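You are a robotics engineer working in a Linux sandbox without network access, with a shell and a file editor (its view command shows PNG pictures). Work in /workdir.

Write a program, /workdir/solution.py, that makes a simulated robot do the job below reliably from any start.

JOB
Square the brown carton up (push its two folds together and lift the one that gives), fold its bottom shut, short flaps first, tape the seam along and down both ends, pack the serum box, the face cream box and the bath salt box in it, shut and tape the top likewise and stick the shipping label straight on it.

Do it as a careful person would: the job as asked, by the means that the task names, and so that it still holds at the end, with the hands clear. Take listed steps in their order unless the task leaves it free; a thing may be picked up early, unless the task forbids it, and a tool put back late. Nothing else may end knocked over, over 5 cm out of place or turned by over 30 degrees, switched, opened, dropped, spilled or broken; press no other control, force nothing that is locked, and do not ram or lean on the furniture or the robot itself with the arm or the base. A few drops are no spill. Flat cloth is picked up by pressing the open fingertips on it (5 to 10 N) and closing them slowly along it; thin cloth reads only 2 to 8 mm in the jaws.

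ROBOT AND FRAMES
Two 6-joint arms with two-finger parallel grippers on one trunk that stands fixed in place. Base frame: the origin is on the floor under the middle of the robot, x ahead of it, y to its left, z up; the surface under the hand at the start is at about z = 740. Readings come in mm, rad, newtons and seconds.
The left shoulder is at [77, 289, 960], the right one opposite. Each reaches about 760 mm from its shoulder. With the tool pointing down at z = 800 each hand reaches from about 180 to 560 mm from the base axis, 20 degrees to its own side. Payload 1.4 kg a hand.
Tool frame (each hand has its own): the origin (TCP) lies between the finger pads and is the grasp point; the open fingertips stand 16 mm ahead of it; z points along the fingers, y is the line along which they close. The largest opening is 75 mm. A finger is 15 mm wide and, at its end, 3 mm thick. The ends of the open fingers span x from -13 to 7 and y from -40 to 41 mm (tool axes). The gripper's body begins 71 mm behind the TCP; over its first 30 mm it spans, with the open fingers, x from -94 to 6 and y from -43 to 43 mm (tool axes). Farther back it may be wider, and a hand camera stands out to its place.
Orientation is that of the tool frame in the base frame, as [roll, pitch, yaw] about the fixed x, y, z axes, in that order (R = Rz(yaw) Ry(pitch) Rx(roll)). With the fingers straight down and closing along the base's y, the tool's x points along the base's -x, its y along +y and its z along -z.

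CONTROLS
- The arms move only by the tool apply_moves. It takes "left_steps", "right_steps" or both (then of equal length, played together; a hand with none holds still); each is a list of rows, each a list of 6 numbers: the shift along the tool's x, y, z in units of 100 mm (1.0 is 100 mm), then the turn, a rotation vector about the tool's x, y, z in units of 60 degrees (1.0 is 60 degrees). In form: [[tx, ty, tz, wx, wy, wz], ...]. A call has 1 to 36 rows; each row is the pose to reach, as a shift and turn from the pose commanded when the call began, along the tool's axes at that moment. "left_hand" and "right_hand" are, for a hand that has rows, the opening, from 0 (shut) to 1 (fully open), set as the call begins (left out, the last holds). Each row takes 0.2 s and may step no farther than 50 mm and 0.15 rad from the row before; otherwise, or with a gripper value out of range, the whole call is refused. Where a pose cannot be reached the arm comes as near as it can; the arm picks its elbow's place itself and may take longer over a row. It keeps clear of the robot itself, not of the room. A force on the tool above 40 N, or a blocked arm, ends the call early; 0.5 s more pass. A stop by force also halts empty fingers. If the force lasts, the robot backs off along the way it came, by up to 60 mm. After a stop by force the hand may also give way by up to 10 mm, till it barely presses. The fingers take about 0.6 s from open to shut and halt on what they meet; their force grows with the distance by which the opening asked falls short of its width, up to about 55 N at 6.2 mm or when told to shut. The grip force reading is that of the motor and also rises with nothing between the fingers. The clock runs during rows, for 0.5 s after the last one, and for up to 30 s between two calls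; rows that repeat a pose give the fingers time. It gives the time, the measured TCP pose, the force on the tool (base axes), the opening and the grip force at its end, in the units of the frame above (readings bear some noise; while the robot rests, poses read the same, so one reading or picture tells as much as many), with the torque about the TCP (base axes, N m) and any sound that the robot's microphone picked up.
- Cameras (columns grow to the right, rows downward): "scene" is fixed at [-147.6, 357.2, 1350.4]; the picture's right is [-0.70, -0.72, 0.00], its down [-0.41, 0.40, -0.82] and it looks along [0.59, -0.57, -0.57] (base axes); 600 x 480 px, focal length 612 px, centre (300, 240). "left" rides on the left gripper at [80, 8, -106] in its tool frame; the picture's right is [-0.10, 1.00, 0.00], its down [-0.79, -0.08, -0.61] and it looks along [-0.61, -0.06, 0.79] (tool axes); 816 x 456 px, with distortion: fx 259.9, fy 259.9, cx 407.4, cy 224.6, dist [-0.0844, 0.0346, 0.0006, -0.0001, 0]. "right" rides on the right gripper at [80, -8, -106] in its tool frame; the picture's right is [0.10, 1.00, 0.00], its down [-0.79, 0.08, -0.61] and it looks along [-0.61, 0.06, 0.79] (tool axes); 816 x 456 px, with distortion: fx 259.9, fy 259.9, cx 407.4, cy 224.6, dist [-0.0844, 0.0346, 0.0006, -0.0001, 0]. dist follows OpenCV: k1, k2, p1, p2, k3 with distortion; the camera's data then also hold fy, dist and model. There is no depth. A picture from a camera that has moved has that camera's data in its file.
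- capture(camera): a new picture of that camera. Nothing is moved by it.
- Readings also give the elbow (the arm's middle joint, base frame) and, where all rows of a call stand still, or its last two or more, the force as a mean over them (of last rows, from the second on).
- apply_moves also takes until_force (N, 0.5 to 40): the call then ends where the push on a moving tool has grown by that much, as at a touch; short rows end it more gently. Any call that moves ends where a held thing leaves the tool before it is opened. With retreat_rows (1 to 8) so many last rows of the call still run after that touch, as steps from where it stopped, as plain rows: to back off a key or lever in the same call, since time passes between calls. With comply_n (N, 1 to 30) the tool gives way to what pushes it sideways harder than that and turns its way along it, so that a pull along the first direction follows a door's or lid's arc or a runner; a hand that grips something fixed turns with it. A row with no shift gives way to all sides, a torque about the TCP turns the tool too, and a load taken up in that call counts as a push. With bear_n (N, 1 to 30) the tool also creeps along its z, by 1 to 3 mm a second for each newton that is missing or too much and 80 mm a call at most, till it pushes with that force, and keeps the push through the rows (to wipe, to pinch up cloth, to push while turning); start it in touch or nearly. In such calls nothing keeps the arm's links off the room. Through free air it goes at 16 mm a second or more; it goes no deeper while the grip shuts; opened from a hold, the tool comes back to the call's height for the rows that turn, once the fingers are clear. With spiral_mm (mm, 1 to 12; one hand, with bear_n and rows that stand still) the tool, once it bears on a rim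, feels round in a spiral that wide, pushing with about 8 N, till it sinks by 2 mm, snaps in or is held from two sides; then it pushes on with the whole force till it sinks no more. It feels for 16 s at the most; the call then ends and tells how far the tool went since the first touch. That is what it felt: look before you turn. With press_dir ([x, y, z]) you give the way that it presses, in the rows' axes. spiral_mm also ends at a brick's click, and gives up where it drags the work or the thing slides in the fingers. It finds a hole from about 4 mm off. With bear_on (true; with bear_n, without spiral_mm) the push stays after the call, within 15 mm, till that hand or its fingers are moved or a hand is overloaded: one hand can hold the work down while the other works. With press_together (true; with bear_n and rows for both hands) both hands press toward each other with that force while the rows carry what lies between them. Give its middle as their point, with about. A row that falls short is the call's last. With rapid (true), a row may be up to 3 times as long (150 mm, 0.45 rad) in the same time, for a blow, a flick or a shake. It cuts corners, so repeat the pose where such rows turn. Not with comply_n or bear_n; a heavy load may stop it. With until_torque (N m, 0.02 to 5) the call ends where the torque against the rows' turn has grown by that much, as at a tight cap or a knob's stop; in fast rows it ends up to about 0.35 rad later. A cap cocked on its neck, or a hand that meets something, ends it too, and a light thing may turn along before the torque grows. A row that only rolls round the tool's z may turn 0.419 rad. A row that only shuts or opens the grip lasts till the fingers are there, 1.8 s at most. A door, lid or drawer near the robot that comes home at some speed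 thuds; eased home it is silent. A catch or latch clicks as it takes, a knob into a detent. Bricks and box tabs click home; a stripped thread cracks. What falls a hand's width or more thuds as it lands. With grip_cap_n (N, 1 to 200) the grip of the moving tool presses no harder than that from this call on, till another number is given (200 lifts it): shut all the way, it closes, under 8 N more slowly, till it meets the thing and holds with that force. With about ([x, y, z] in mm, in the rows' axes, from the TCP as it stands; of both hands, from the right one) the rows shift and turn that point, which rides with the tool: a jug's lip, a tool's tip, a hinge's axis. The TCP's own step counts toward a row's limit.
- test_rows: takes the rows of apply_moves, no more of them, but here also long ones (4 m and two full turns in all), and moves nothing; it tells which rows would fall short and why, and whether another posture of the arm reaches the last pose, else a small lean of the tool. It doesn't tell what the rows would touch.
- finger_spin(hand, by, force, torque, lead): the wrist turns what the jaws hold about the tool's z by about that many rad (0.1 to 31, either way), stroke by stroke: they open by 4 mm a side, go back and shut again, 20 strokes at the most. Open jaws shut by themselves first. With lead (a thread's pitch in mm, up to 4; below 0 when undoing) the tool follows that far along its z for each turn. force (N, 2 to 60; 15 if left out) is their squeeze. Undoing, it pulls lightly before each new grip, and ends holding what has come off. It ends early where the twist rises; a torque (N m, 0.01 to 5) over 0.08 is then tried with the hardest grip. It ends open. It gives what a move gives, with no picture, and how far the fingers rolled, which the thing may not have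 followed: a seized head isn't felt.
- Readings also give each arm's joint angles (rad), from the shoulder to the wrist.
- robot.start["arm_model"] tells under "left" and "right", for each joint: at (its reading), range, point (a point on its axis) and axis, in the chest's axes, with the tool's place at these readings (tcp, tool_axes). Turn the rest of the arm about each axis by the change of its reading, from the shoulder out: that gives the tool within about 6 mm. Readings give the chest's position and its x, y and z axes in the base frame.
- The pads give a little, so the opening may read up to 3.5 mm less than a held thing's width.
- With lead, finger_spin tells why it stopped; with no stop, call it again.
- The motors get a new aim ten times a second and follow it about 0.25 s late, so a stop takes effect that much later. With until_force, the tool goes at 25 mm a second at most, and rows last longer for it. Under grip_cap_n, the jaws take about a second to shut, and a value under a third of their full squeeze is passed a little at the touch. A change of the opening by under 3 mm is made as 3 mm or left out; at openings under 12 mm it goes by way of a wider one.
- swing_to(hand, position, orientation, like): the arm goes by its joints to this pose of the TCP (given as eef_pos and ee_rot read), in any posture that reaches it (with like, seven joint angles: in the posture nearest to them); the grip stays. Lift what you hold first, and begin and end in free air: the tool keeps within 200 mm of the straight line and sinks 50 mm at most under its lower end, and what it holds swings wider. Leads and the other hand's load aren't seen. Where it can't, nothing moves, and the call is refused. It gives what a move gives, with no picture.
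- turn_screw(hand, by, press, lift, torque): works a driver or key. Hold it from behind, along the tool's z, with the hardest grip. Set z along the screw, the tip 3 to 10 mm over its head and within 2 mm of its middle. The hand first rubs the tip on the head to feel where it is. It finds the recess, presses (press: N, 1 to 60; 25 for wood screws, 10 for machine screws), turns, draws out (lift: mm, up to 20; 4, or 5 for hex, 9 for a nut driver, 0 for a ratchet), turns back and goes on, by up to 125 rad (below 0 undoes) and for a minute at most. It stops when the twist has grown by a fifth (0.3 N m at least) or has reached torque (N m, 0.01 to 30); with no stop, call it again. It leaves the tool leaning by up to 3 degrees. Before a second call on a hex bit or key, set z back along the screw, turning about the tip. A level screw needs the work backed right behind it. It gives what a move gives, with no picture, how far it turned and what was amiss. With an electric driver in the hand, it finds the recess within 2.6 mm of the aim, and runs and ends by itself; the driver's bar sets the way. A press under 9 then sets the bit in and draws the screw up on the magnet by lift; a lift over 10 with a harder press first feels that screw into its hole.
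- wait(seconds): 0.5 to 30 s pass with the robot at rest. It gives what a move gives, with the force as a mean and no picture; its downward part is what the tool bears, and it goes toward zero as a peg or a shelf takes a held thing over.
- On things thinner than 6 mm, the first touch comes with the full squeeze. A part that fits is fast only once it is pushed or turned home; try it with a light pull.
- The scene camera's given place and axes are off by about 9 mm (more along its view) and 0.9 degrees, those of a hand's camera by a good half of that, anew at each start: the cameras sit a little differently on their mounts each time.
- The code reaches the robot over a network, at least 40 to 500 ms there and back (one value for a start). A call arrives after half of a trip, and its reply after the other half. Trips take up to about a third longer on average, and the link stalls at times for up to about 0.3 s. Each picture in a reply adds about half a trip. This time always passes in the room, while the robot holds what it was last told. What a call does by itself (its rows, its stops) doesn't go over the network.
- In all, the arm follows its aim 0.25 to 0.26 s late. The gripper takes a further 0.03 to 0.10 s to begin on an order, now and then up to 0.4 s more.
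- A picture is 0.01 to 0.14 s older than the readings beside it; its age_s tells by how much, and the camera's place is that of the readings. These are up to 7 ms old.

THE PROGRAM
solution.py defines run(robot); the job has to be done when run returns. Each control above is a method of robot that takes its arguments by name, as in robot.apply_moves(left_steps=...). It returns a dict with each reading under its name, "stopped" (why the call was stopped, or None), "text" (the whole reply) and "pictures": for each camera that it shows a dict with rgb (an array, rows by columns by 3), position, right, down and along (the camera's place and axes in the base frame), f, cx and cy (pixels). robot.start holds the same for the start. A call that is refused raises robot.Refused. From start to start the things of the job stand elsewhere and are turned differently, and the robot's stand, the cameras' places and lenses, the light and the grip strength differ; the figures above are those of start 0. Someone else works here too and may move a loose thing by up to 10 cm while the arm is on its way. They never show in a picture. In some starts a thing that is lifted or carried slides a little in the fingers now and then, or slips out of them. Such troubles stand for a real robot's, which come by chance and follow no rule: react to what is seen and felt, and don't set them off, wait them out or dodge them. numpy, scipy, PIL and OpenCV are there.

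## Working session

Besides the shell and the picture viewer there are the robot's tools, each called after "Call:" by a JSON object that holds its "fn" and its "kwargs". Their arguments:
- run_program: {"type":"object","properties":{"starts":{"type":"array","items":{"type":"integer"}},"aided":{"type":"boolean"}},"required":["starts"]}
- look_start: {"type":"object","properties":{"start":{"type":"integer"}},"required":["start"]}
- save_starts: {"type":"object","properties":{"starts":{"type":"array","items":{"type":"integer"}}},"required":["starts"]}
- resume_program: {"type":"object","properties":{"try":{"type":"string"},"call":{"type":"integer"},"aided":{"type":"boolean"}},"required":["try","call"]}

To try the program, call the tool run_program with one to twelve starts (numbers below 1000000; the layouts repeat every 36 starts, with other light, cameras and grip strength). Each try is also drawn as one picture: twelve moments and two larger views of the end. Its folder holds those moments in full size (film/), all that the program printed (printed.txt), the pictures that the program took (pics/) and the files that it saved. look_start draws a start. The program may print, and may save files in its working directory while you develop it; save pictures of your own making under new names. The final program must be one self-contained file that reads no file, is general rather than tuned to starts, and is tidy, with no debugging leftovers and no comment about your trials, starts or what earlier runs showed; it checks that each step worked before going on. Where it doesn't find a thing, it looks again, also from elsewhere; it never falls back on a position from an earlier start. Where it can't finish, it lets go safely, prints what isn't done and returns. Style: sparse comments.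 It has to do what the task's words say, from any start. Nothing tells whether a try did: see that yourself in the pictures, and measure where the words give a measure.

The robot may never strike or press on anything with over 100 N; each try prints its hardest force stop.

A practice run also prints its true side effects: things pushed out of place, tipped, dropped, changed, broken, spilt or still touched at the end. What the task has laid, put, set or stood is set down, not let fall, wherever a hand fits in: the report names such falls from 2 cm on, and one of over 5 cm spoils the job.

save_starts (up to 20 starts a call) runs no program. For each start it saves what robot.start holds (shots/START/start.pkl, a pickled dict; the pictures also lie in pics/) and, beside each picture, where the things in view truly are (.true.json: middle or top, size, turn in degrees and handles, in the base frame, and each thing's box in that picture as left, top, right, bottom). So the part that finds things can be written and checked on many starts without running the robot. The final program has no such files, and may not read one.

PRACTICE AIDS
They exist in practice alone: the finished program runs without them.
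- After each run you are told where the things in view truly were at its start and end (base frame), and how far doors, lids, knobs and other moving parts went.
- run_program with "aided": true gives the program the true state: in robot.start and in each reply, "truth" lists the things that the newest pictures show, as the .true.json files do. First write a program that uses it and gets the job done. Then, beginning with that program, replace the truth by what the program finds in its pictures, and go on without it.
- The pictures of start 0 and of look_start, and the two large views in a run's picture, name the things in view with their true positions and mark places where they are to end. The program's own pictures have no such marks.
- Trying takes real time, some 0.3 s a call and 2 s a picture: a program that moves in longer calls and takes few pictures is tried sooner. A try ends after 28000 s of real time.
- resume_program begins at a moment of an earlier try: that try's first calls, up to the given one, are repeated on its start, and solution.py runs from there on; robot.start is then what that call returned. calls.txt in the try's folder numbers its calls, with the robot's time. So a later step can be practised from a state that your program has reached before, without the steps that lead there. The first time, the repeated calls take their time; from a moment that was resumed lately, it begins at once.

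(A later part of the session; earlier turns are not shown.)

```bash
cd /workdir; cat lib/c_flaps.py lib/d_tape.py
```

```text
from b5_look import *


# ---------------------------------------------------------------- the flaps

FOLDER = dict(L="left", B="left", R="right", F="right")
LONG_ANGLES = np.array([20.0, 45, 65, 84])
# Radius, angle, push and the share of the flap's first angle. In turn one finger backs its flap low down while the other bends its own.
SPREADING = dict(right=np.array([(94, 0, 0, 1), (62, 6, 0, 1), (62, -32, 6, 0), (62, -32, 6, 0), (62, -4, 0, 0), (38, -2, 0, 0), (38, -24, 6, 0),
                                 (38, -24, 6, 0), (38, 2, 0, 0)]),
                 left=np.array([(94, 0, 0, 1), (38, 10, 0, 1), (38, -12, 6, 1), (38, -12, 6, 1), (38, 6, 0, 1), (62, 4, 0, 1), (62, -32, 6, 0),
                                (62, -32, 6, 0), (62, -2, 0, 0)]))
SHORT_ANGLES = np.array([0.0, 25, 50, 75, 100, 128])


class Folder(Finder):
    def shift_ways(self, hand, name, c, goal):
        grid = np.r_[grid_of((-30, 0, 30), (48,), (-30, -15, 0, 15, 30), (1, -1)), grid_of((-101,), (56,), (-90, -70, -50), (1, -1))]
        start, end = (one.flap_grasp(name, c.angle[name], *grid.T) for one in (c, goal))
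        w = Ways(self.arms[hand], np.stack([start @ pose([0, 0, -58]), start, end, end @ pose([0, 0, -58])], 1), 30)
        w.bonus -= 0.005 * (np.abs(grid[:, 0]) + np.abs(grid[:, 2]))[w.index]
        return w.clear("carton", c.parts(name), 12, [0, 1]).clear("room", self.room(), 25)

    def shift(self):
        """Slides the standing carton to its place by one of its long flaps."""
        c = self.carton
        w = max((self.shift_ways(h, k, c, Carton(self.stand, c.rim)) for h in HANDS for k in "FB"), key=lambda w: w.score()[0])
        hand, T = w.arm.hand, w.best()
        self.approach_carton(lambda: self.reach(hand, T[0], 36), [hand])
        self.go(mm=15, **{hand: T[1]})
        self.grip(hand, 25, 4)
        self.go(mm=10, rad=0.05, hold=1, **{hand: [shifted(T[1], 4 * Z), shifted(T[2], 4 * Z), T[2]]})
        self.show('shifted')  #D
        c.state = np.r_[self.stand, c.state[3:]]
        self.ungrip(hand, 36, 2)
        self.go(mm=22, **{hand: T[3]})

    def centre(self, margin=lambda c: 1.0):
        """Shifts the carton back to its stand if it has strayed far, or to where the arms have little margin."""
        def fine():
            off = strayed(self.carton.state, self.stand) + 1.5 * abs(self.carton.yaw - self.stand[2])
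            return off < 14 or off < 48 and margin(self.carton) > 0.25

        self.persist(self.shift, self.track, fine)

    def reach_flaps(self, opening, goals):
        grips, goals = dict.fromkeys(HANDS, opening), {FOLDER[k]: T for k, T in goals.items()}
        self.approach_carton(lambda: self.travel(self.around(), grips, **goals), HANDS)

    def spread(self, names):
        """Bends two opposite flaps outward, the left hand's named first."""
        c, ways, forces = self.carton, [], {}
        for name in names:
            keys, (at, out, half), first = SPREADING[FOLDER[name]], c.hinge(name), max(c.angle[name], 0.0)
            radius, angles, forces[name] = keys[:, :1], keys[:, 1] + first * keys[:, 3], keys[:, 2:3] * out * half / 110
            d, n = c.flap_axes(name, angles)
            T = fingertip_paths(at + radius * d - 2 * n, -n, facing=-0.45)
            T[:, 0, :3, 3] -= (12 + 0.3 * first) * out
            pushing = np.flatnonzero(keys[:, 2])
            w = Ways(self.arms[FOLDER[name]], T).slope([c.flap(name, a) for a in angles[pushing]], pushing, 0.2)
            ways.append(w.clear("carton", c.parts(name), 15).clear("room", self.room(), 25))
        paths = dict(zip(names, best_pair(*ways, (0, 1, 4))))
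        self.reach_flaps(0, {k: T[0] for k, T in paths.items()})
        self.go(mm=11, rows=2, **{FOLDER[k]: list(zip(T, forces[k])) for k, T in paths.items()})
        self.show('spread')  #D
        self.go(**{FOLDER[k]: T[0] for k, T in paths.items()})
        c.angle.update(dict.fromkeys(names, -14.0))

    def short_ways(self, c):
        grid = grid_of((-12, 0, 12, 24, 36), (-8, 0, 8, 16), (-12, -6, 0, 6, 12), (-14, 0, 14), (-34, -24))
        first, final, pitch, twist, aside = grid.T
        ways = []
        for name in "LR":
            at, out, _ = c.hinge(name)
            d, n = c.flap_axes(name, np.r_[min(c.angle[name], 0), SHORT_ANGLES[1:]])
            lean = first[:, None] + (final - first)[:, None] * SHORT_ANGLES / SHORT_ANGLES[-1]
            R = rot(Z, twist)[:, None] @ rot(np.cross(Z, out), lean) @ rot(out, pitch)[:, None] @ frame(-Z, -c.across)
            outward = np.sign(R[0, 0, :, 1] @ out)
            tips = np.tile(at + 55 * d + 3.5 * n, (len(grid), 1, 1))
            tips[:, -1] = at - 15 * out - 38 * Z - 29 * outward * R[:, -1, :, 1]
            w = Ways(self.arms[FOLDER[name]], pose(tips + aside[:, None, None] * c.across - R @ (TIP - 39 * outward * Y), R), 75)
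            w.bonus -= 0.01 * (np.abs(twist) + np.abs(final) + 2 * np.maximum(-first, 0))[w.index]
            ways.append(w.clear("flaps", [c.flap(k, -12) for k in "FB"], 14).clear("room", self.room(), 25, [0, -1]))
        return ways

    def fold_short(self):
        """Each open hand bends a short flap in with its inner finger, then pinches it toward its wall."""
        c = self.carton
        paths = dict(zip("LR", best_pair(*self.short_ways(c), (-3, -2))))
        normals = {k: c.flap_axes(k, SHORT_ANGLES)[1] for k in paths}
        push = np.interp(SHORT_ANGLES, [0, 25, 100, 128], [0, 3.2, 4.2, 3.5])[:, None]
        self.reach_flaps(75, {k: shifted(T[0], 22 * normals[k][0]) for k, T in paths.items()})
        self.go(mm=12, **{FOLDER[k]: list(zip(T, -push * normals[k])) + [(T[-1], -2 * Z)] for k, T in paths.items()})
        self.show('in')  #D
        self.go(grips=dict.fromkeys(HANDS, 17), hold=5, options=dict(grip_cap_n=200))
        self.show('pinched')  #D
        c.angle.update({k: 91.0 if self.arms[FOLDER[k]].opening < 28 else 72.0 for k in paths})
        self.go(grips=dict.fromkeys(HANDS, 75), hold=2)
        self.go(**{FOLDER[k]: [T[-2], shifted(T[1], 40 * Z)] for k, T in paths.items()})

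    def long_ways(self, c, name):
        """The left hand takes a long flap by its near end and rolls it in."""
        tilt, flip = grid_of((4, 8, 12, 16, 22, 30), (1, -1)).T
        angles = np.r_[c.angle[name], np.maximum(LONG_ANGLES, c.angle[name] + 2)]
        T = np.stack([c.flap_grasp(name, a, -103, 61, tilt - 90, flip) for a in angles], 1)
        w = Ways(self.left, np.concatenate([T[:, :1] @ pose([0, 0, -50]), T], 1), 4)
        w.margins["reach"] = w.margins["reach"] + 0.7
        return w.clear("flap", [c.flap("F" if name == "B" else "B")], 20).clear("room", self.room(), 25)

    def fold_long(self, name):
        """Creases a long flap; the hand bears down on it, so that the carton neither slides nor tips."""
        c = self.carton
        near, *T = self.long_ways(c, name).best()
        self.approach_carton(lambda: self.reach("left", near, 36), ["left"])
        self.go(mm=15, left=T[0])
        self.grip("left", 45, 3)
        self.show('flap held')  #D
        with contextlib.suppress(Stopped):
            self.go(mm=12, rad=0.1, left=[(T[0], -6 * Z)] + [(K, -11 * Z) for K in T[1:]])
            self.call("wait", seconds=5)
        self.show('creased')  #D
        self.go(mm=12, left=[(T[-2], -6 * Z), (T[-3], -2 * Z)])
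        c.angle[name] = 44.0
        self.ungrip("left", 24, 1, left=T[-3])
        self.go(mm=20, left=T[-3] @ pose([0, 0, -50]))

    def folded(self, names, least):
        return min(self.carton.angle[k] for k in names) > least

    def open_wide(self, names):
        def act():
            self.centre()
            self.spread(names)

        self.persist(act, self.track, lambda: max(self.carton.angle[k] for k in names) < -3)

    def fold_flaps(self):
        def short():
            self.open_wide("BF")
            self.centre(lambda c: min(w.margin() for w in self.short_ways(c)))
            self.fold_short()

        def long(name):
            self.centre(lambda c: self.long_ways(c, name).margin())
            self.fold_long(name)

        self.persist(short, self.track, lambda: self.folded("LR", 80))
        for name in "BF":
            self.persist(lambda: long(name), self.track, lambda: self.folded(name, 36))
from c_flaps import *


# ---------------------------------------------------------------- the tape gun

ROLLER = np.array([141.5, -50.5, 29.0])
GUN_BALLS = np.array([[141.5, -50.5, 29, 24], [118, -26, 29, 26], [-45, -17, 29, 21], [-90, -17, 29, 21], [-138, -17, 29, 21]] +
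                     [[*(26 * heading(a) + [36.5, 9, 29]), 32] for a in range(0, 360, 72)])
# The roller's way in legs of (along the carton, height over the rim, pitch of the handle, push along, push down).
TAPE_RUN = dict(near=[(160, -70, 85, 0, 0)],
                start=[(131, -69, 85, 0, 0), (125.5, -68, 85, -4, 0), (125.5, -66, 85, -5, -0.5)],
                up=[(125.5, -22, 85, -5, -1)],
                over=[(125.5, -10, 85, -1.5, -1), (125, 6, 85, -1, -1), (120, 18, 85, -0.5, -0.5), (108, 18, 85, -0.5, 0), (103, 14, 85, -0.5, 5),
                      (45, 15, 88, -0.5, 8)],
                along=[(5, 15, 78, 0, 8), (-30, 15, 68, 0, 8), (-65, 15, 54, 0, 8), (-100, 15, 42, 0, 7), (-110, 15, 40, 0, 5), (-120, 15, 39, -1, 2.5),
                       (-133, 13, 38, -1, 0), (-134, -10, 37, 0, 0)],
                end=[(-125.5, -12, 37, 3, 0.5), (-125.5, -15, 37, 5, 0.5)],
                down=[(-125.5, -78, 37, 5, 0.5)],
                cut=[(-125.5, -79, 45, 5, 0.5), (-125.5, -73, 53, 4, 0), (-140, -62, 55, 0, 0), (-165, -45, 55, 0, 0), (-170, 25, 60, 0, 0)])


def gun_grasp(flipped=1, along=-55.0, tilt=25.0, lean=0.0):
    return pose(np.multiply.outer(along, X) + [0, -17, 22], rot(X, lean) @ rot(Y, -tilt) @ frame(-Z, -X) @ rot(Z, 180 * flipped))


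def moved_balls(T, balls):
    points = T[..., None, :3, 3] + spun(T[..., None, :, :], balls[:, :3])
    return np.concatenate([points, np.broadcast_to(balls[:, 3:], points.shape[:-1] + (1,))], -1)


TAPING = gun_grasp()
HOLDING = 12.0
CARRYING = grid_of((0, 1), (-55, -80), (0, 15, 30), (0, -12, -24))


class Taper(Folder):
    def carry_ways(self, places):
        """Ways to grasp the gun where it lies and to let it go at each of the places."""
        up, down = placed(self.places["gun"]) @ gun_grasp(*CARRYING.T), placed(places)[:, None] @ gun_grasp(*CARRYING.T[:3])
        T = np.stack(np.broadcast_arrays(up, down), 2).reshape(-1, 2, 4, 4)
        w = Ways(self.right, np.concatenate([T, T @ pose([0, 0, -70])], 1), 46, len(T))
        w.bonus = -0.5 * np.abs(dot(w.T[:, 0, :3, 2], heading(self.places["gun"][2])) - 0.2) + 0.04 * CARRYING[w.index % len(CARRYING), 3]
        return w.clear("room", self.things("gun", "flat carton"), 20)

    def parking(self):
        """A place for the gun, away from the work, where the hand can take it the way that it tapes."""
        now = self.places["gun"]
        P = grid_of(np.arange(max(self.edge + 75, 330), 540, 30), np.arange(now[1] - 80, -520, 30), range(0, 80, 10))
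        T = placed(P) @ TAPING
        w = Ways(self.right, np.stack([T, T @ pose([0, 0, -70])], 1), 46, len(P)).clear("room", self.things("gun", "flat carton"), 20)
        balls = moved_balls(placed(P), GUN_BALLS)
        margin = np.min([w.by_group(len(P), 1), self.carry_ways(P).by_group(len(P), len(CARRYING)), clearance(balls, self.things("gun")) / 20], 0)
        best = np.argmax(np.minimum(margin, 1.1) - 0.002 * np.maximum((balls[..., 1] + balls[..., 3]).max(1), -640) + 0.05 * np.minimum(margin, 2))
        trace('parking', P[best], margin[best])  #D
        return P[best]

    def return_gun(self):
        """Puts the gun back where it lay, or as near to there as the hand reaches."""
        steps = grid_of((0, -14, -26), (0, 14, 26), (0, -9, -18, 9))
        steps = steps[np.linalg.norm(steps[:, :2], axis=1) < 32]
        margin = self.carry_ways(self.gun_home + steps).by_group(len(steps), len(CARRYING))
        self.move_gun(self.gun_home + steps[np.argmax(np.minimum(margin, 0.8) - np.linalg.norm(steps, axis=1) / 100)])

    def take_gun(self, *style):
        grasp, at = gun_grasp(*style[:3]), lambda: placed(self.places["gun"]) @ gun_grasp(*style)
        self.approach("gun", lambda: self.reach("right", at() @ pose([0, 0, -70]), 46), ["right"], 18)
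        T, D = at(), inv(grasp)
        self.go(mm=20, right=[T @ pose([0, 0, -45]), T])
        width = self.grip("right", 200, 3)
        self.show('gun gripped')  #D
        if not 15 < width < 28:
            raise Failed("the gun is not in the hand")
        self.grasp, self.gun_place = grasp, self.places.pop("gun")
        self.right.hold(moved_balls(D, GUN_BALLS), 4.2, put(D, [10, 0, 25]), put(D, ROLLER))
        self.right.width = 24.0
        self.go(mm=25, right=shifted(T, 80 * Z))

    def put_gun(self, place):
        T = placed(place) @ self.grasp
        self.travel(self.around(), right=shifted(T, 70 * Z))
        self.go(mm=14, hold=1, right=[shifted(T, 12 * Z), (T, -2 * Z)])
        self.right.release()
        self.places["gun"] = place
        self.go(rows=2, right=T)
        self.go(grips=dict(right=46), hold=2)
        self.go(right=T @ pose([0, 0, -70]))

    def drop_check(self):
        """After a mishap with the gun: lays it down, or finds it if it has left the hand."""
        if len(self.right.held) and self.right.opening > 15:
            return self.put_gun(self.gun_place)
        if len(self.right.held):
            gun = self.right.at @ inv(self.grasp)
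            self.places["gun"] = np.r_[gun[:2, 3], bearing(gun[:3, 0])]
            self.right.release()
            self.withdraw()
        self.locate("gun")

    def move_gun(self, place):
        def act():
            w = self.carry_ways(place[None])
            w.best()
            self.take_gun(*CARRYING[w.index[0]])
            self.put_gun(place)

        def review():
            if len(self.right.held) or not self.glimpse("gun", "right"):
                self.drop_check()

        there = lambda p: np.linalg.norm(p[:2] - place[:2]) < 18 and abs(wrap(p[2] - place[2])) < 7
        self.persist(act, review, lambda: there(self.places["gun"]))

    def off_the_run(self, w, key, run):
        """Scores the left hand's ways by their distance from the gun and from the right arm."""
        T, forces = (np.array(part) for part in zip(*run))
        told = self.left.told(w.T[:, key], -HOLDING * Z)
        w.margins["arm"] = (np.min([ball_gap(told, one) for one in self.right.told(T, forces)], 0) - 36) / 18
        balls = w.balls[:, key].copy()
        balls[:, -3:, 3] += [20, 40, 40]
        w.margins["gun"] = (np.min([ball_gap(balls, one) for one in moved_balls(T @ inv(TAPING), GUN_BALLS)], 0) - 5) / 22
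        return w.clear("room", self.room(), 25)

    def hold_ways(self, c, run):
        """Where the left hand can press both long flaps down, a finger on each."""
        flip, lean, side, twist = grid_of((1, -1), (10, 20, 30, 40, 50), (-6, 0, 6), (-12, 0, 12)).T
        R = rot(Z, twist) @ rot(-c.v, lean) @ rot(c.u, side) @ frame(-Z, flip[:, None] * c.u)
        w = Ways(self.left, pose(c.point(-68, 0) + np.array([62, 20, 4])[:, None] * Z - (R @ TIP)[:, None], R[:, None]), 30)
        w.bonus -= (0.04 * np.abs(side) + 0.02 * np.abs(twist) + 0.015 * lean)[w.index]
        return self.off_the_run(w, 2, run["start"] + run["up"] + run["over"])

    def beside_ways(self, c, run):
        """Where the left hand can press on the far flap while the gun passes."""
        spots = [c.point(u, v, 3)[None] for u in (-45, -15, 15) for v in (50, 58)]
        w = Ways(self.left, np.concatenate([fingertip_paths(p, Z[None], facing=0.45) for p in spots]), 0.0, 2000)
        w.bonus += -0.5 * w.T[:, 0, 2, 2] - 0.003 * np.abs((w.T[:, 0, :3, 3] - c.point(0, 0)) @ c.u)
        return self.off_the_run(w.slope([c.flap("B", 90)], [0]), 0, run["over"][-1:] + run["along"] + run["down"] + run["cut"])

    def tape_margin(self, c):
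        run = self.tape_run(c)
        reach = self.right.solve(np.array([T for leg in run.values() for T, _ in leg]))[1].min()
        return min(reach / 0.4, self.beside_ways(c, run).margin() - 0.25)

    def tape_run(self, c):
        def key(u, up, pitch, along, down):
            R = frame(-c.v, np.cos(np.radians(pitch)) * c.u - np.sin(np.radians(pitch)) * Z)
            return pose(c.point(u, 0, up - 1) - R @ ROLLER, R) @ TAPING, along * c.u - down * Z

        return {name: [key(*k) for k in leg] for name, leg in TAPE_RUN.items()}

    def lay_tape(self):
        """While the left hand holds the flaps shut, the gun rolls up one end wall, along the seam and down the other."""
        c = self.carton
        run = self.tape_run(c)
        (above, halfway, down), (press,) = self.hold_ways(c, run).best(), self.beside_ways(c, run).best()
        self.approach_carton(lambda: self.travel(self.around(), dict(left=75), left=above), ["left"])
        self.go(mm=10, left=[(blend(above, halfway, 0.5), NO_FORCE), (halfway, -7 * Z)])
        self.show('halfway')  #D
        self.go(rows=3, grips=dict(left=26), left=(down, -13 * Z))
        self.show('held')  #D
        if self.left.at[2, 3] > down[2, 3] + 12:
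            raise Failed("the flaps do not go down")
        self.carton = Sealed(c.state, c.rim)
        self.travel(self.around(), right=run["near"][0][0])
        aside = self.roll(run["near"])[1] * -Z
        aside += self.roll(run["start"], aside)[1] @ c.u * c.u
        heard = self.roll(run["up"], aside)[0]
        if "rip" not in heard:
            raise Failed("the tape does not take")
        self.roll(run["over"], aside)
        self.go(mm=14, left=[down, shifted(down, 30 * Z)])
        self.go(grips=dict(left=0), left=shifted(press, 30 * Z))
        self.go(mm=12, rows=3, left=[press, (press, -HOLDING * Z)])
        self.show('beside')  #D
        aside = aside * [1, 1, 0]
        aside -= self.roll(run["along"], aside)[1] * Z
        aside += self.roll(run["end"], aside)[1] @ c.u * c.u
        self.rolled_down = "rip" in self.roll(run["down"], aside)[0]
        if "snap" not in self.roll(run["cut"], aside)[0]:
            raise Failed("the tape is not cut")
        self.go(left=[press, shifted(press, 35 * Z)])

    def roll(self, leg, aside=0.0):
        """Runs a leg of the roller's way. Gives what was heard, and how far the roller ends from its aim."""
        self.heard = ""
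        self.go(mm=10, right=[(shifted(T, aside), force) for T, force in leg])
        self.roller(self.heard)  #D
        return self.heard, put(self.right.at, self.right.lever) - put(self.right.goal, self.right.lever)

    def check_tape(self):
        """Looks whether the flaps are shut, and how far the tape runs."""
        rim, creased = self.carton.rim, dict(L=90, R=90, F=48, B=48)
        views = self.track(Carton(self.carton.state, rim, **creased), rise=50, swings=(0, 100))
        self.carton = follow(views, Sealed(self.carton.state, rim), 15, 4)[0]
        seam, *ends = self.carton.tape_shares(views)
        self.tape_seen(views, seam, ends)  #D
        self.taped = seam > 0.85 and (self.rolled_down or ends[0] > 0.6)
        if not seam > 0.12:
            self.carton = follow(views, Carton(self.carton.state, rim, **creased), 15, 4)[0]

    def tape(self):
        def act():
            if not len(self.right.held):
                if not isinstance(self.carton, Sealed):
                    self.centre(self.tape_margin)
                T = placed(self.places["gun"]) @ TAPING
                if self.right.solve(np.array([T, T @ pose([0, 0, -70])]))[1].min() < 0.08:
                    self.move_gun(self.parking())
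                self.take_gun()
            self.lay_tape()
            self.put_gun(self.gun_place)

        def review():
            if len(self.right.held) or not self.glimpse("gun", "right"):
                self.back_off()
                self.drop_check()
            self.check_tape()

        self.taped = self.rolled_down = False
        self.persist(act, review, lambda: self.taped)

    def back_off(self):
        """Takes the gun straight up and off the carton."""
        if len(self.right.held) and self.right.opening > 15:
            at = self.right.at
            off = put(at, self.right.lever) - self.carton.point(0, 0, -150)
            with contextlib.suppress(Stopped):
                self.go(mm=12, right=[at, shifted(at, 45 * unit(off))])
```

```bash
cd /workdir; cat lib/f_turn.py lib/g_pack.py
```

```text
from d_tape import *


# ---------------------------------------------------------------- turning and shifting the carton

MOVABLE = ("flat carton", *SIZES)
CORNERS = np.array([[x, y, z] for x in (-113.5, 113.5) for y in (-78.5, 78.5) for z in (-54, 126)])
# Places of the standing carton at which both arms can fold and tape it, the handiest first.
STANDS = np.array([[460, -205, -47], [447, -222, -48], [435, -238, -49], [424, -254, -51], [412, -268, -52.0]])


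def rolled(yaw, roll):
    """The carton's axes; at a roll of 90 it stands bottom up, at 180 it lies open to the robot."""
    return rot(heading(yaw), -roll) @ np.column_stack([heading(yaw), -Z, heading(yaw + 90)])


def resting(corners, R):
    return TABLE - (corners @ R.T)[:, 2].min()


def ground_balls(u0, u1, v0, v1, up=10.0):
    """Small spheres along the outline of a rectangle."""
    P = pieces(rectangle(u0, u1, v0, v1, up))[0]
    return np.c_[P, np.full(len(P), 5.0)]


class Turner(Taper):
    def choose_stand(self):
        gap = clearance(moved_balls(placed(STANDS), ground_balls(-114, 114, -79, 79)), self.things(*MOVABLE))
        self.stand = STANDS[np.argmax(np.minimum(gap, 50) - 3 * np.arange(len(STANDS)))]
        trace('stand', self.stand, gap)  #D

    def tip_ways(self, place, rim, *but):
        """The hand's way from the upper flap of the lying carton: through the air, and then about the carton's foot."""
        grid = grid_of((8, 16, 24, 34), range(-45, 46, 15), (1, -1), (-15, 0, 15))
        first, skew, flip, aside = grid[grid[:, 1] * grid[:, 2] >= -15].T
        foot = np.array([0, -78.5, TABLE + 50 - rim])
        start, end = (np.r_[(p[:2] + (rolled(p[2], roll) @ foot)[:2]), p[2]] for p, roll in ((place, 180), (self.stand, 270)))
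        keys = []
        for roll, bend, share, lift in ((0, 0, 0, 0), (0, 0.7 * first, 0, 0), (first + 2, 0, 0.1, 22), (38 + first / 4, 0, 0.65, 32), (56, 0, 1, 20),
                                        (62, 0, 1, -1), (77, -4, 1, -1), (90, -10, 1, -1)):
            x, y, yaw = start + (end - start) * share
            K, D, H = (rolled(yaw, 180 + a + 0 * first) for a in (roll, roll + bend, np.maximum(roll + bend, first)))
            R = rot(H[:, :, 1], skew) @ frame(-H[:, :, 2], -flip[:, None] * H[:, :, 0])
            T = pose([x, y, TABLE + lift] + K @ ([0, 76.75, 50.5] - foot) + 58 * D[:, :, 2] + aside[:, None] * K[:, :, 0], R)
            keys += [T] if keys else [T @ pose([0, 0, -55]), T]
        w = Ways(self.right, np.stack(keys, 1), 40)
        w.bonus -= (0.015 * first + 0.005 * np.abs(skew) + 0.005 * np.abs(aside))[w.index]
        return w.clear("room", self.room(*but), 25)

    def tip_up(self):
        """Takes the lying carton by its upper flap and stands it up, that flap on top."""
        c = self.carton
        T = self.tip_ways(c.state[:3], c.rim).best()
        self.approach_carton(lambda: self.reach("right", T[0], 46), ["right"])
        self.go(mm=15, right=T[1])
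        self.grip("right", 30, 1, rows=3, right=T[1:3])
        self.show('gripped')  #D
        self.go(mm=16, rad=0.08, hold=1, right=[(K, f * Z) for K, f in zip(T[3:], (1.5, 1.5, 1.5, 0, -1, -3))])
        self.show('stands')  #D
        self.carton = Carton(self.stand, c.rim)
        self.ungrip("right", 40, 3, right=T[-1])
        self.go(mm=20, right=T[-1] @ pose([0, 0, -65]))

    def lying_place(self, *but):
        """Where the carton can be laid down and taken up again."""
        P = grid_of(np.arange(max(self.edge + 135, 440), 545, 20), np.arange(-300, -110, 30), (-90, -78, -65))
        margin = np.minimum(clearance(moved_balls(placed(P), ground_balls(-125, 125, -140, 75)), self.things(*but)) / 30, 1.2)
        cost = np.linalg.norm(P - self.stand, axis=1) / 500
        for i in np.flatnonzero(margin > 0.5 * margin.max()):
            margin[i] = min(margin[i], self.tip_ways(P[i], ON_BOTTOM, *but).margin())
        trace('lying', P[np.argmax(margin - cost)], margin[np.argmax(margin - cost)])  #D
        return P[np.argmax(margin - cost)]

    def lay_over(self, place, squeeze=5.0):
        """Pinches both end walls and rolls the carton away from the robot onto its side."""
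        c, pivot, yaw = self.carton, np.array([0.0, 50.0, 6.0]), place[2]
        end = place[:2] + (rolled(yaw, 180) @ pivot)[:2]
        stages = [(c.centre + (rolled(c.yaw, 90) @ pivot)[:2], c.yaw, 90, 0)]
        stages += [(end + s * heading(yaw + 90)[:2], yaw, roll, push)
                   for roll, s, push in ((90, -105, 0), (108, -105, 0.3), (128, -58, 1), (150, 8, 1), (165, 12, 0.3), (180, 0, 0.3))]
        P = np.array([np.r_[p, resting(CORNERS - pivot, rolled(y, roll))] for p, y, roll, _ in stages])
        yaws, rolls, push = np.array([s[1:] for s in stages], float).T
        walls = [box(p + rolled(y, r) @ ([0, 0, 36] - pivot), rolled(y, r), [113.5, 85, 95]) for p, y, r in zip(P, yaws, rolls)]
        along = np.interp(rolls, [90, 140, 180], [-0.6, 0.4, 0])
        turns = np.array([rot(Z, k * (yaws - yaw)) @ rot(heading(yaw), -a * along) for k in (1, 0.6) for a in (0, 20, 40)])
        paths, out = {}, {h: -SIDE[h] * heading(yaws) for h in HANDS}
        for h, n in out.items():
            w = Ways(self.arms[h], fingertip_paths(P + 113.5 * n, n, turns, 0.2))
            w.margins["corner"] = np.abs(dot(w.T[..., :3, 1], n)).min(1) / 0.4
            w.bonus += 0.6 * rotvec(w.T[:, 1, :3, :3] @ np.swapaxes(w.T[:, 3, :3, :3], 1, 2)) @ heading(yaw)
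            paths[h] = w.slope(walls, range(len(P))).clear("room", self.room(), 20).best()
        near = {h: shifted(T[0], 30 * out[h][0]) for h, T in paths.items()}
        self.approach_carton(lambda: self.travel(self.around(), dict.fromkeys(HANDS, 0), **near), HANDS)
        self.go(mm=12, **{h: shifted(T[0], 3 * out[h][0]) for h, T in paths.items()})
        keys = {h: [(T, -squeeze * n - p * Z) for T, n, p in zip(paths[h], out[h], push)] for h in HANDS}
        self.go(rows=4, hold=1, **{h: k[0] for h, k in keys.items()})
        self.show('pinch')  #D
        self.carton = Lying(place, ON_BOTTOM)
        self.go(mm=16, hold=1, **{h: k[1:] for h, k in keys.items()})
        self.show('lying')  #D
        self.go(rows=3, **{h: [T[-1], shifted(T[-1], 30 * out[h][-1] + 10 * Z)] for h, T in paths.items()})

    def stand_up(self):
        lying = self.carton
        self.persist(self.tip_up, lambda: self.track(lying), lambda: not isinstance(self.carton, Lying))

    def turn_over(self):
        standing, place = self.carton, self.lying_place()
        self.persist(lambda: self.lay_over(place), lambda: self.track(standing), lambda: isinstance(self.carton, Lying))
        self.stand_up()
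from f_turn import *


# ---------------------------------------------------------------- the boxes

# Each box's turn and its way down as (height over the floor, across the carton, lean). The short flaps need both ends free.
PACKED = {"bath salt box": (180, [(198, 8, 20), (143, 16, 24), (93, 28, 26), (22, 37, 26), (0, 38, 26)]),
          "face cream box": (180, [(198, -5, 12), (143, -10, 6), (93, -16, 2), (30, -19, 0), (0, -12, 0)]),
          "serum box": (-90, [(198, -5, 0), (143, -5, 0), (93, -5, 0), (63, -5, 0), (41, -7, 0)])}
FLOOR = TABLE + 7


def box_grasps(size, tilts, leans=(0,), offsets=(0,)):
    """Tool poses round the box's middle, closing across its width."""
    turns = (0, 90, 180, 270) if size[0] == size[1] else (0, 180)
    grid = grid_of(turns, tilts, leans, offsets)
    turn, tilt, lean, offset = grid.T
    T = pose(np.outer(offset, X) + (size[2] / 2 - 3) * Z, rot(X, lean) @ rot(Y, tilt) @ frame(-Z, X))
    return pose(R=rot(Z, turn)) @ T, grid


def box_balls(size):
    r = min(size[1], size[2]) / 2
    return np.array([[x, y, 0, r * 1.15] for x in np.linspace(-1, 1, 3) * (size[0] / 2 - r) for y in (r - size[1] / 2, size[1] / 2 - r)])


def box_at(name, p):
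    return placed(p, TABLE + SIZES[name][2] / 2)


def gape(name, spare=22):
    return min(SIZES[name][1] + spare, 75)


class Packer(Turner):
    def pick_ways(self, hand, name, places, G, boxes):
        T = (box_at(name, places)[..., None, :, :] @ G).reshape(-1, 4, 4)
        w = Ways(self.arms[hand], np.stack([T @ pose([0, 0, -55]), T], 1), gape(name), len(T))
        return w.clear("room", boxes, 10)

    def packing(self, name, c):
        """Grasps of a box and, for each, the right hand's best way down into the carton."""
        size, (turn, way) = SIZES[name], PACKED[name]
        G, grid = box_grasps(size, (-5, 0, 5, 10, 15), offsets=(12, 22) if turn < 0 else (-10, -5, 0))
        keys = []
        for height, across, lean in way:
            R = rot(c.u, lean) @ rot(Z, c.yaw + turn)
            keys.append(pose(np.r_[c.point(0, across)[:2], FLOOR + height + np.abs(R[2]) @ size / 2], R))
        w = Ways(self.right, np.array(keys)[None] @ (pose(R=rot(Z, -grid[:, 0])) @ G)[:, None], gape(name, 9))
        w.bonus = -0.01 * np.abs(grid[w.index][:, [1, 3]]).sum(1)
        w.clear("carton", c.parts(), 10)
        return G[w.index], w

    def pack_plan(self, name):
        G, into = self.packing(name, self.carton)
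        w = self.pick_ways("right", name, self.places[name], G, self.around(name))
        w.margins["into"] = 1.3 + 2 * (into.score()[w.index] - into.score().max())
        w.prune()
        trace('pack', name, w, (into, w.index[0]))  #D
        return w.margin(), G[w.index[0]], into.T[w.index[0]]

    def restow(self, name, zones, urge):
        """Moves a box to a spot outside the zones; urge is how much it counts that the right hand can pack it from there."""
        size, now, boxes = SIZES[name], self.places[name], self.around(name)
        P = grid_of(np.arange(self.edge + 50, 560, 25), np.arange(-90, self.leftmost + 130, 25), range(0, 90 if size[0] == size[1] else 180, 30))
        balls = moved_balls(box_at(name, P), box_balls(size))
        gap = np.minimum(clearance(balls, boxes[1:]), clearance(balls, zones) + 18)
        P, gap = P[gap > min(18, gap.max() - 1)], gap[gap > min(18, gap.max() - 1)]
        upright = self.carton or Carton(self.stand, ON_BOTTOM, **dict.fromkeys("LRFB", -12))
        G, into = self.packing(name, upright)
        G = G[into.score() > into.score().max() - 0.02][:4]
        later = self.pick_ways("right", name, P, G, self.room(name, "flat carton") + upright.bulk()).by_group(len(P), len(G))
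        worth = urge * (later > 0.7) * np.minimum(later, 1.2) + np.minimum(gap, 40) / 100 - np.linalg.norm((P - now)[:, :2], axis=1) / 1000
        order = np.argsort(-worth)[:60]
        P, worth = np.r_[P[order], P[order] + 180 * Z], np.tile(worth[order], 2)
        G, grid = box_grasps(size, (0, 15, 30, 45), (-12, 0, 12), (0,) if size[0] < 80 else (-15, 0, 15))
        level = pose(G[:, :3, 3], rot(Z, grid[:, 0]) @ rot(X, -grid[:, 2]) @ rot(Z, -grid[:, 0]) @ G[:, :3, :3])
        plans = []
        for hand in HANDS:
            up = self.pick_ways(hand, name, now, G, boxes)
            up.bonus = -np.abs(grid[up.index]) @ [0, 0.004, 0.03, 0.005]
            up.prune(8)
            down = self.pick_ways(hand, name, P, level[up.index], boxes)
            i, j = np.divmod(down.index, len(up.index))
            down.margins["pick"], down.bonus = up.margin(j), up.bonus[j] + worth[i]
            i, j = divmod(down.prune().index[0], len(up.index))
            plans.append((down.score()[0] - 9 * (down.margin() < 0), down, G[up.index[j]], P[i]))
        _, down, grasp, spot = max(plans, key=lambda plan: plan[0])
        hand, (above, T) = down.arm.hand, down.best()
        trace('restow', name, hand, spot)  #D
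        self.pick(hand, name, grasp)
        self.travel(self.around(), **{hand: shifted(T, 45 * Z)})
        self.let_go(hand, name, [above, shifted(T, 14 * Z), T], 22)
        self.places[name] = spot

    def pick(self, hand, name, grasp):
        arm, size, at = self.arms[hand], SIZES[name], lambda: box_at(name, self.places[name]) @ grasp
        self.approach(name, lambda: self.reach(hand, at() @ pose([0, 0, -55]), gape(name)), [hand], 16)
        T, D = at(), inv(grasp)
        self.go(mm=20, **{hand: [T @ pose([0, 0, -40]), T]})
        width = self.grip(hand, 12, 6)
        self.show('grip')  #D
        if abs(width - size[1] + 1) > 6:
            raise Failed(f"the {name} is not in the hand")
        arm.hold(moved_balls(D, box_balls(size)), 1.0, D[:3, 3])
        arm.width, self.carried = size[1], (arm, name, T, self.places.pop(name))
        self.go(mm=25, **{hand: shifted(T, 50 * Z)})

    def let_go(self, hand, name, path, spare):
        arm = self.arms[hand]
        self.go(mm=16, **{hand: list(path[1:-1])})
        self.go(mm=8, hold=1, **{hand: (path[-1], -2 * Z)})
        self.show('down')  #D
        if arm.at[2, 3] > path[-1][2, 3] + 16:
            self.go(mm=22, **{hand: list(path[-2::-1])})
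            raise Failed(f"the {name} does not go down")
        arm.release()
        self.carried = None
        self.ungrip(hand, gape(name, spare), 3, **{hand: path[-1]})
        self.go(mm=22, **{hand: list(path[-2::-1])})

    def box_check(self, name):
        """After a mishap with a box: puts it back, or finds it if it has left the hand."""
        if self.carried:
            (arm, _, T, place), self.carried = self.carried, None
            if arm.opening > SIZES[name][1] - 8:
                self.go(**{arm.hand: shifted(arm.at, np.clip(self.carton.rim + 135 - arm.at[2, 3], 0, 200) * Z if self.over_carton(arm) else 0)})
                self.travel(self.around(), **{arm.hand: shifted(T, 45 * Z)})
                self.let_go(arm.hand, name, [T @ pose([0, 0, -55]), shifted(T, 14 * Z), T], 22)
                self.places[name] = place
                return
            arm.release()
            if self.over_carton(arm):
                return
            self.places[name] = np.r_[arm.at[:2, 3], place[2]]
        if name in self.places:
            self.locate(name)

    def over_carton(self, arm):
        c = self.carton
        return c and (np.abs((arm.at[:3, 3] - c.point(0, 0)) @ np.c_[c.u, c.v]) < [105, 70]).all()

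    def clear_away(self, zones):
        blocks = lambda name: clearance(moved_balls(box_at(name, self.places[name]), box_balls(SIZES[name])), zones) < -4
        for name in sorted(SIZES, key=lambda name: -self.places[name][1]):
            self.persist(lambda: self.restow(name, zones, 0.8), lambda: (self.carried or blocks(name)) and self.box_check(name),
                         lambda: not blocks(name))

    def pack(self, name):
        def act():
            self.open_wide("BF")
            self.open_wide("LR")
            self.centre()
            if self.pack_plan(name)[0] < 0.55:
                self.restow(name, [], 3.0)
            _, grasp, path = self.pack_plan(name)
            self.pick("right", name, grasp)
            self.travel(self.around(), right=path[0])
            self.let_go("right", name, path, 9)

        def review():
            self.box_check(name)
            self.track()

        self.persist(act, review, lambda: name not in self.places, 5)
```

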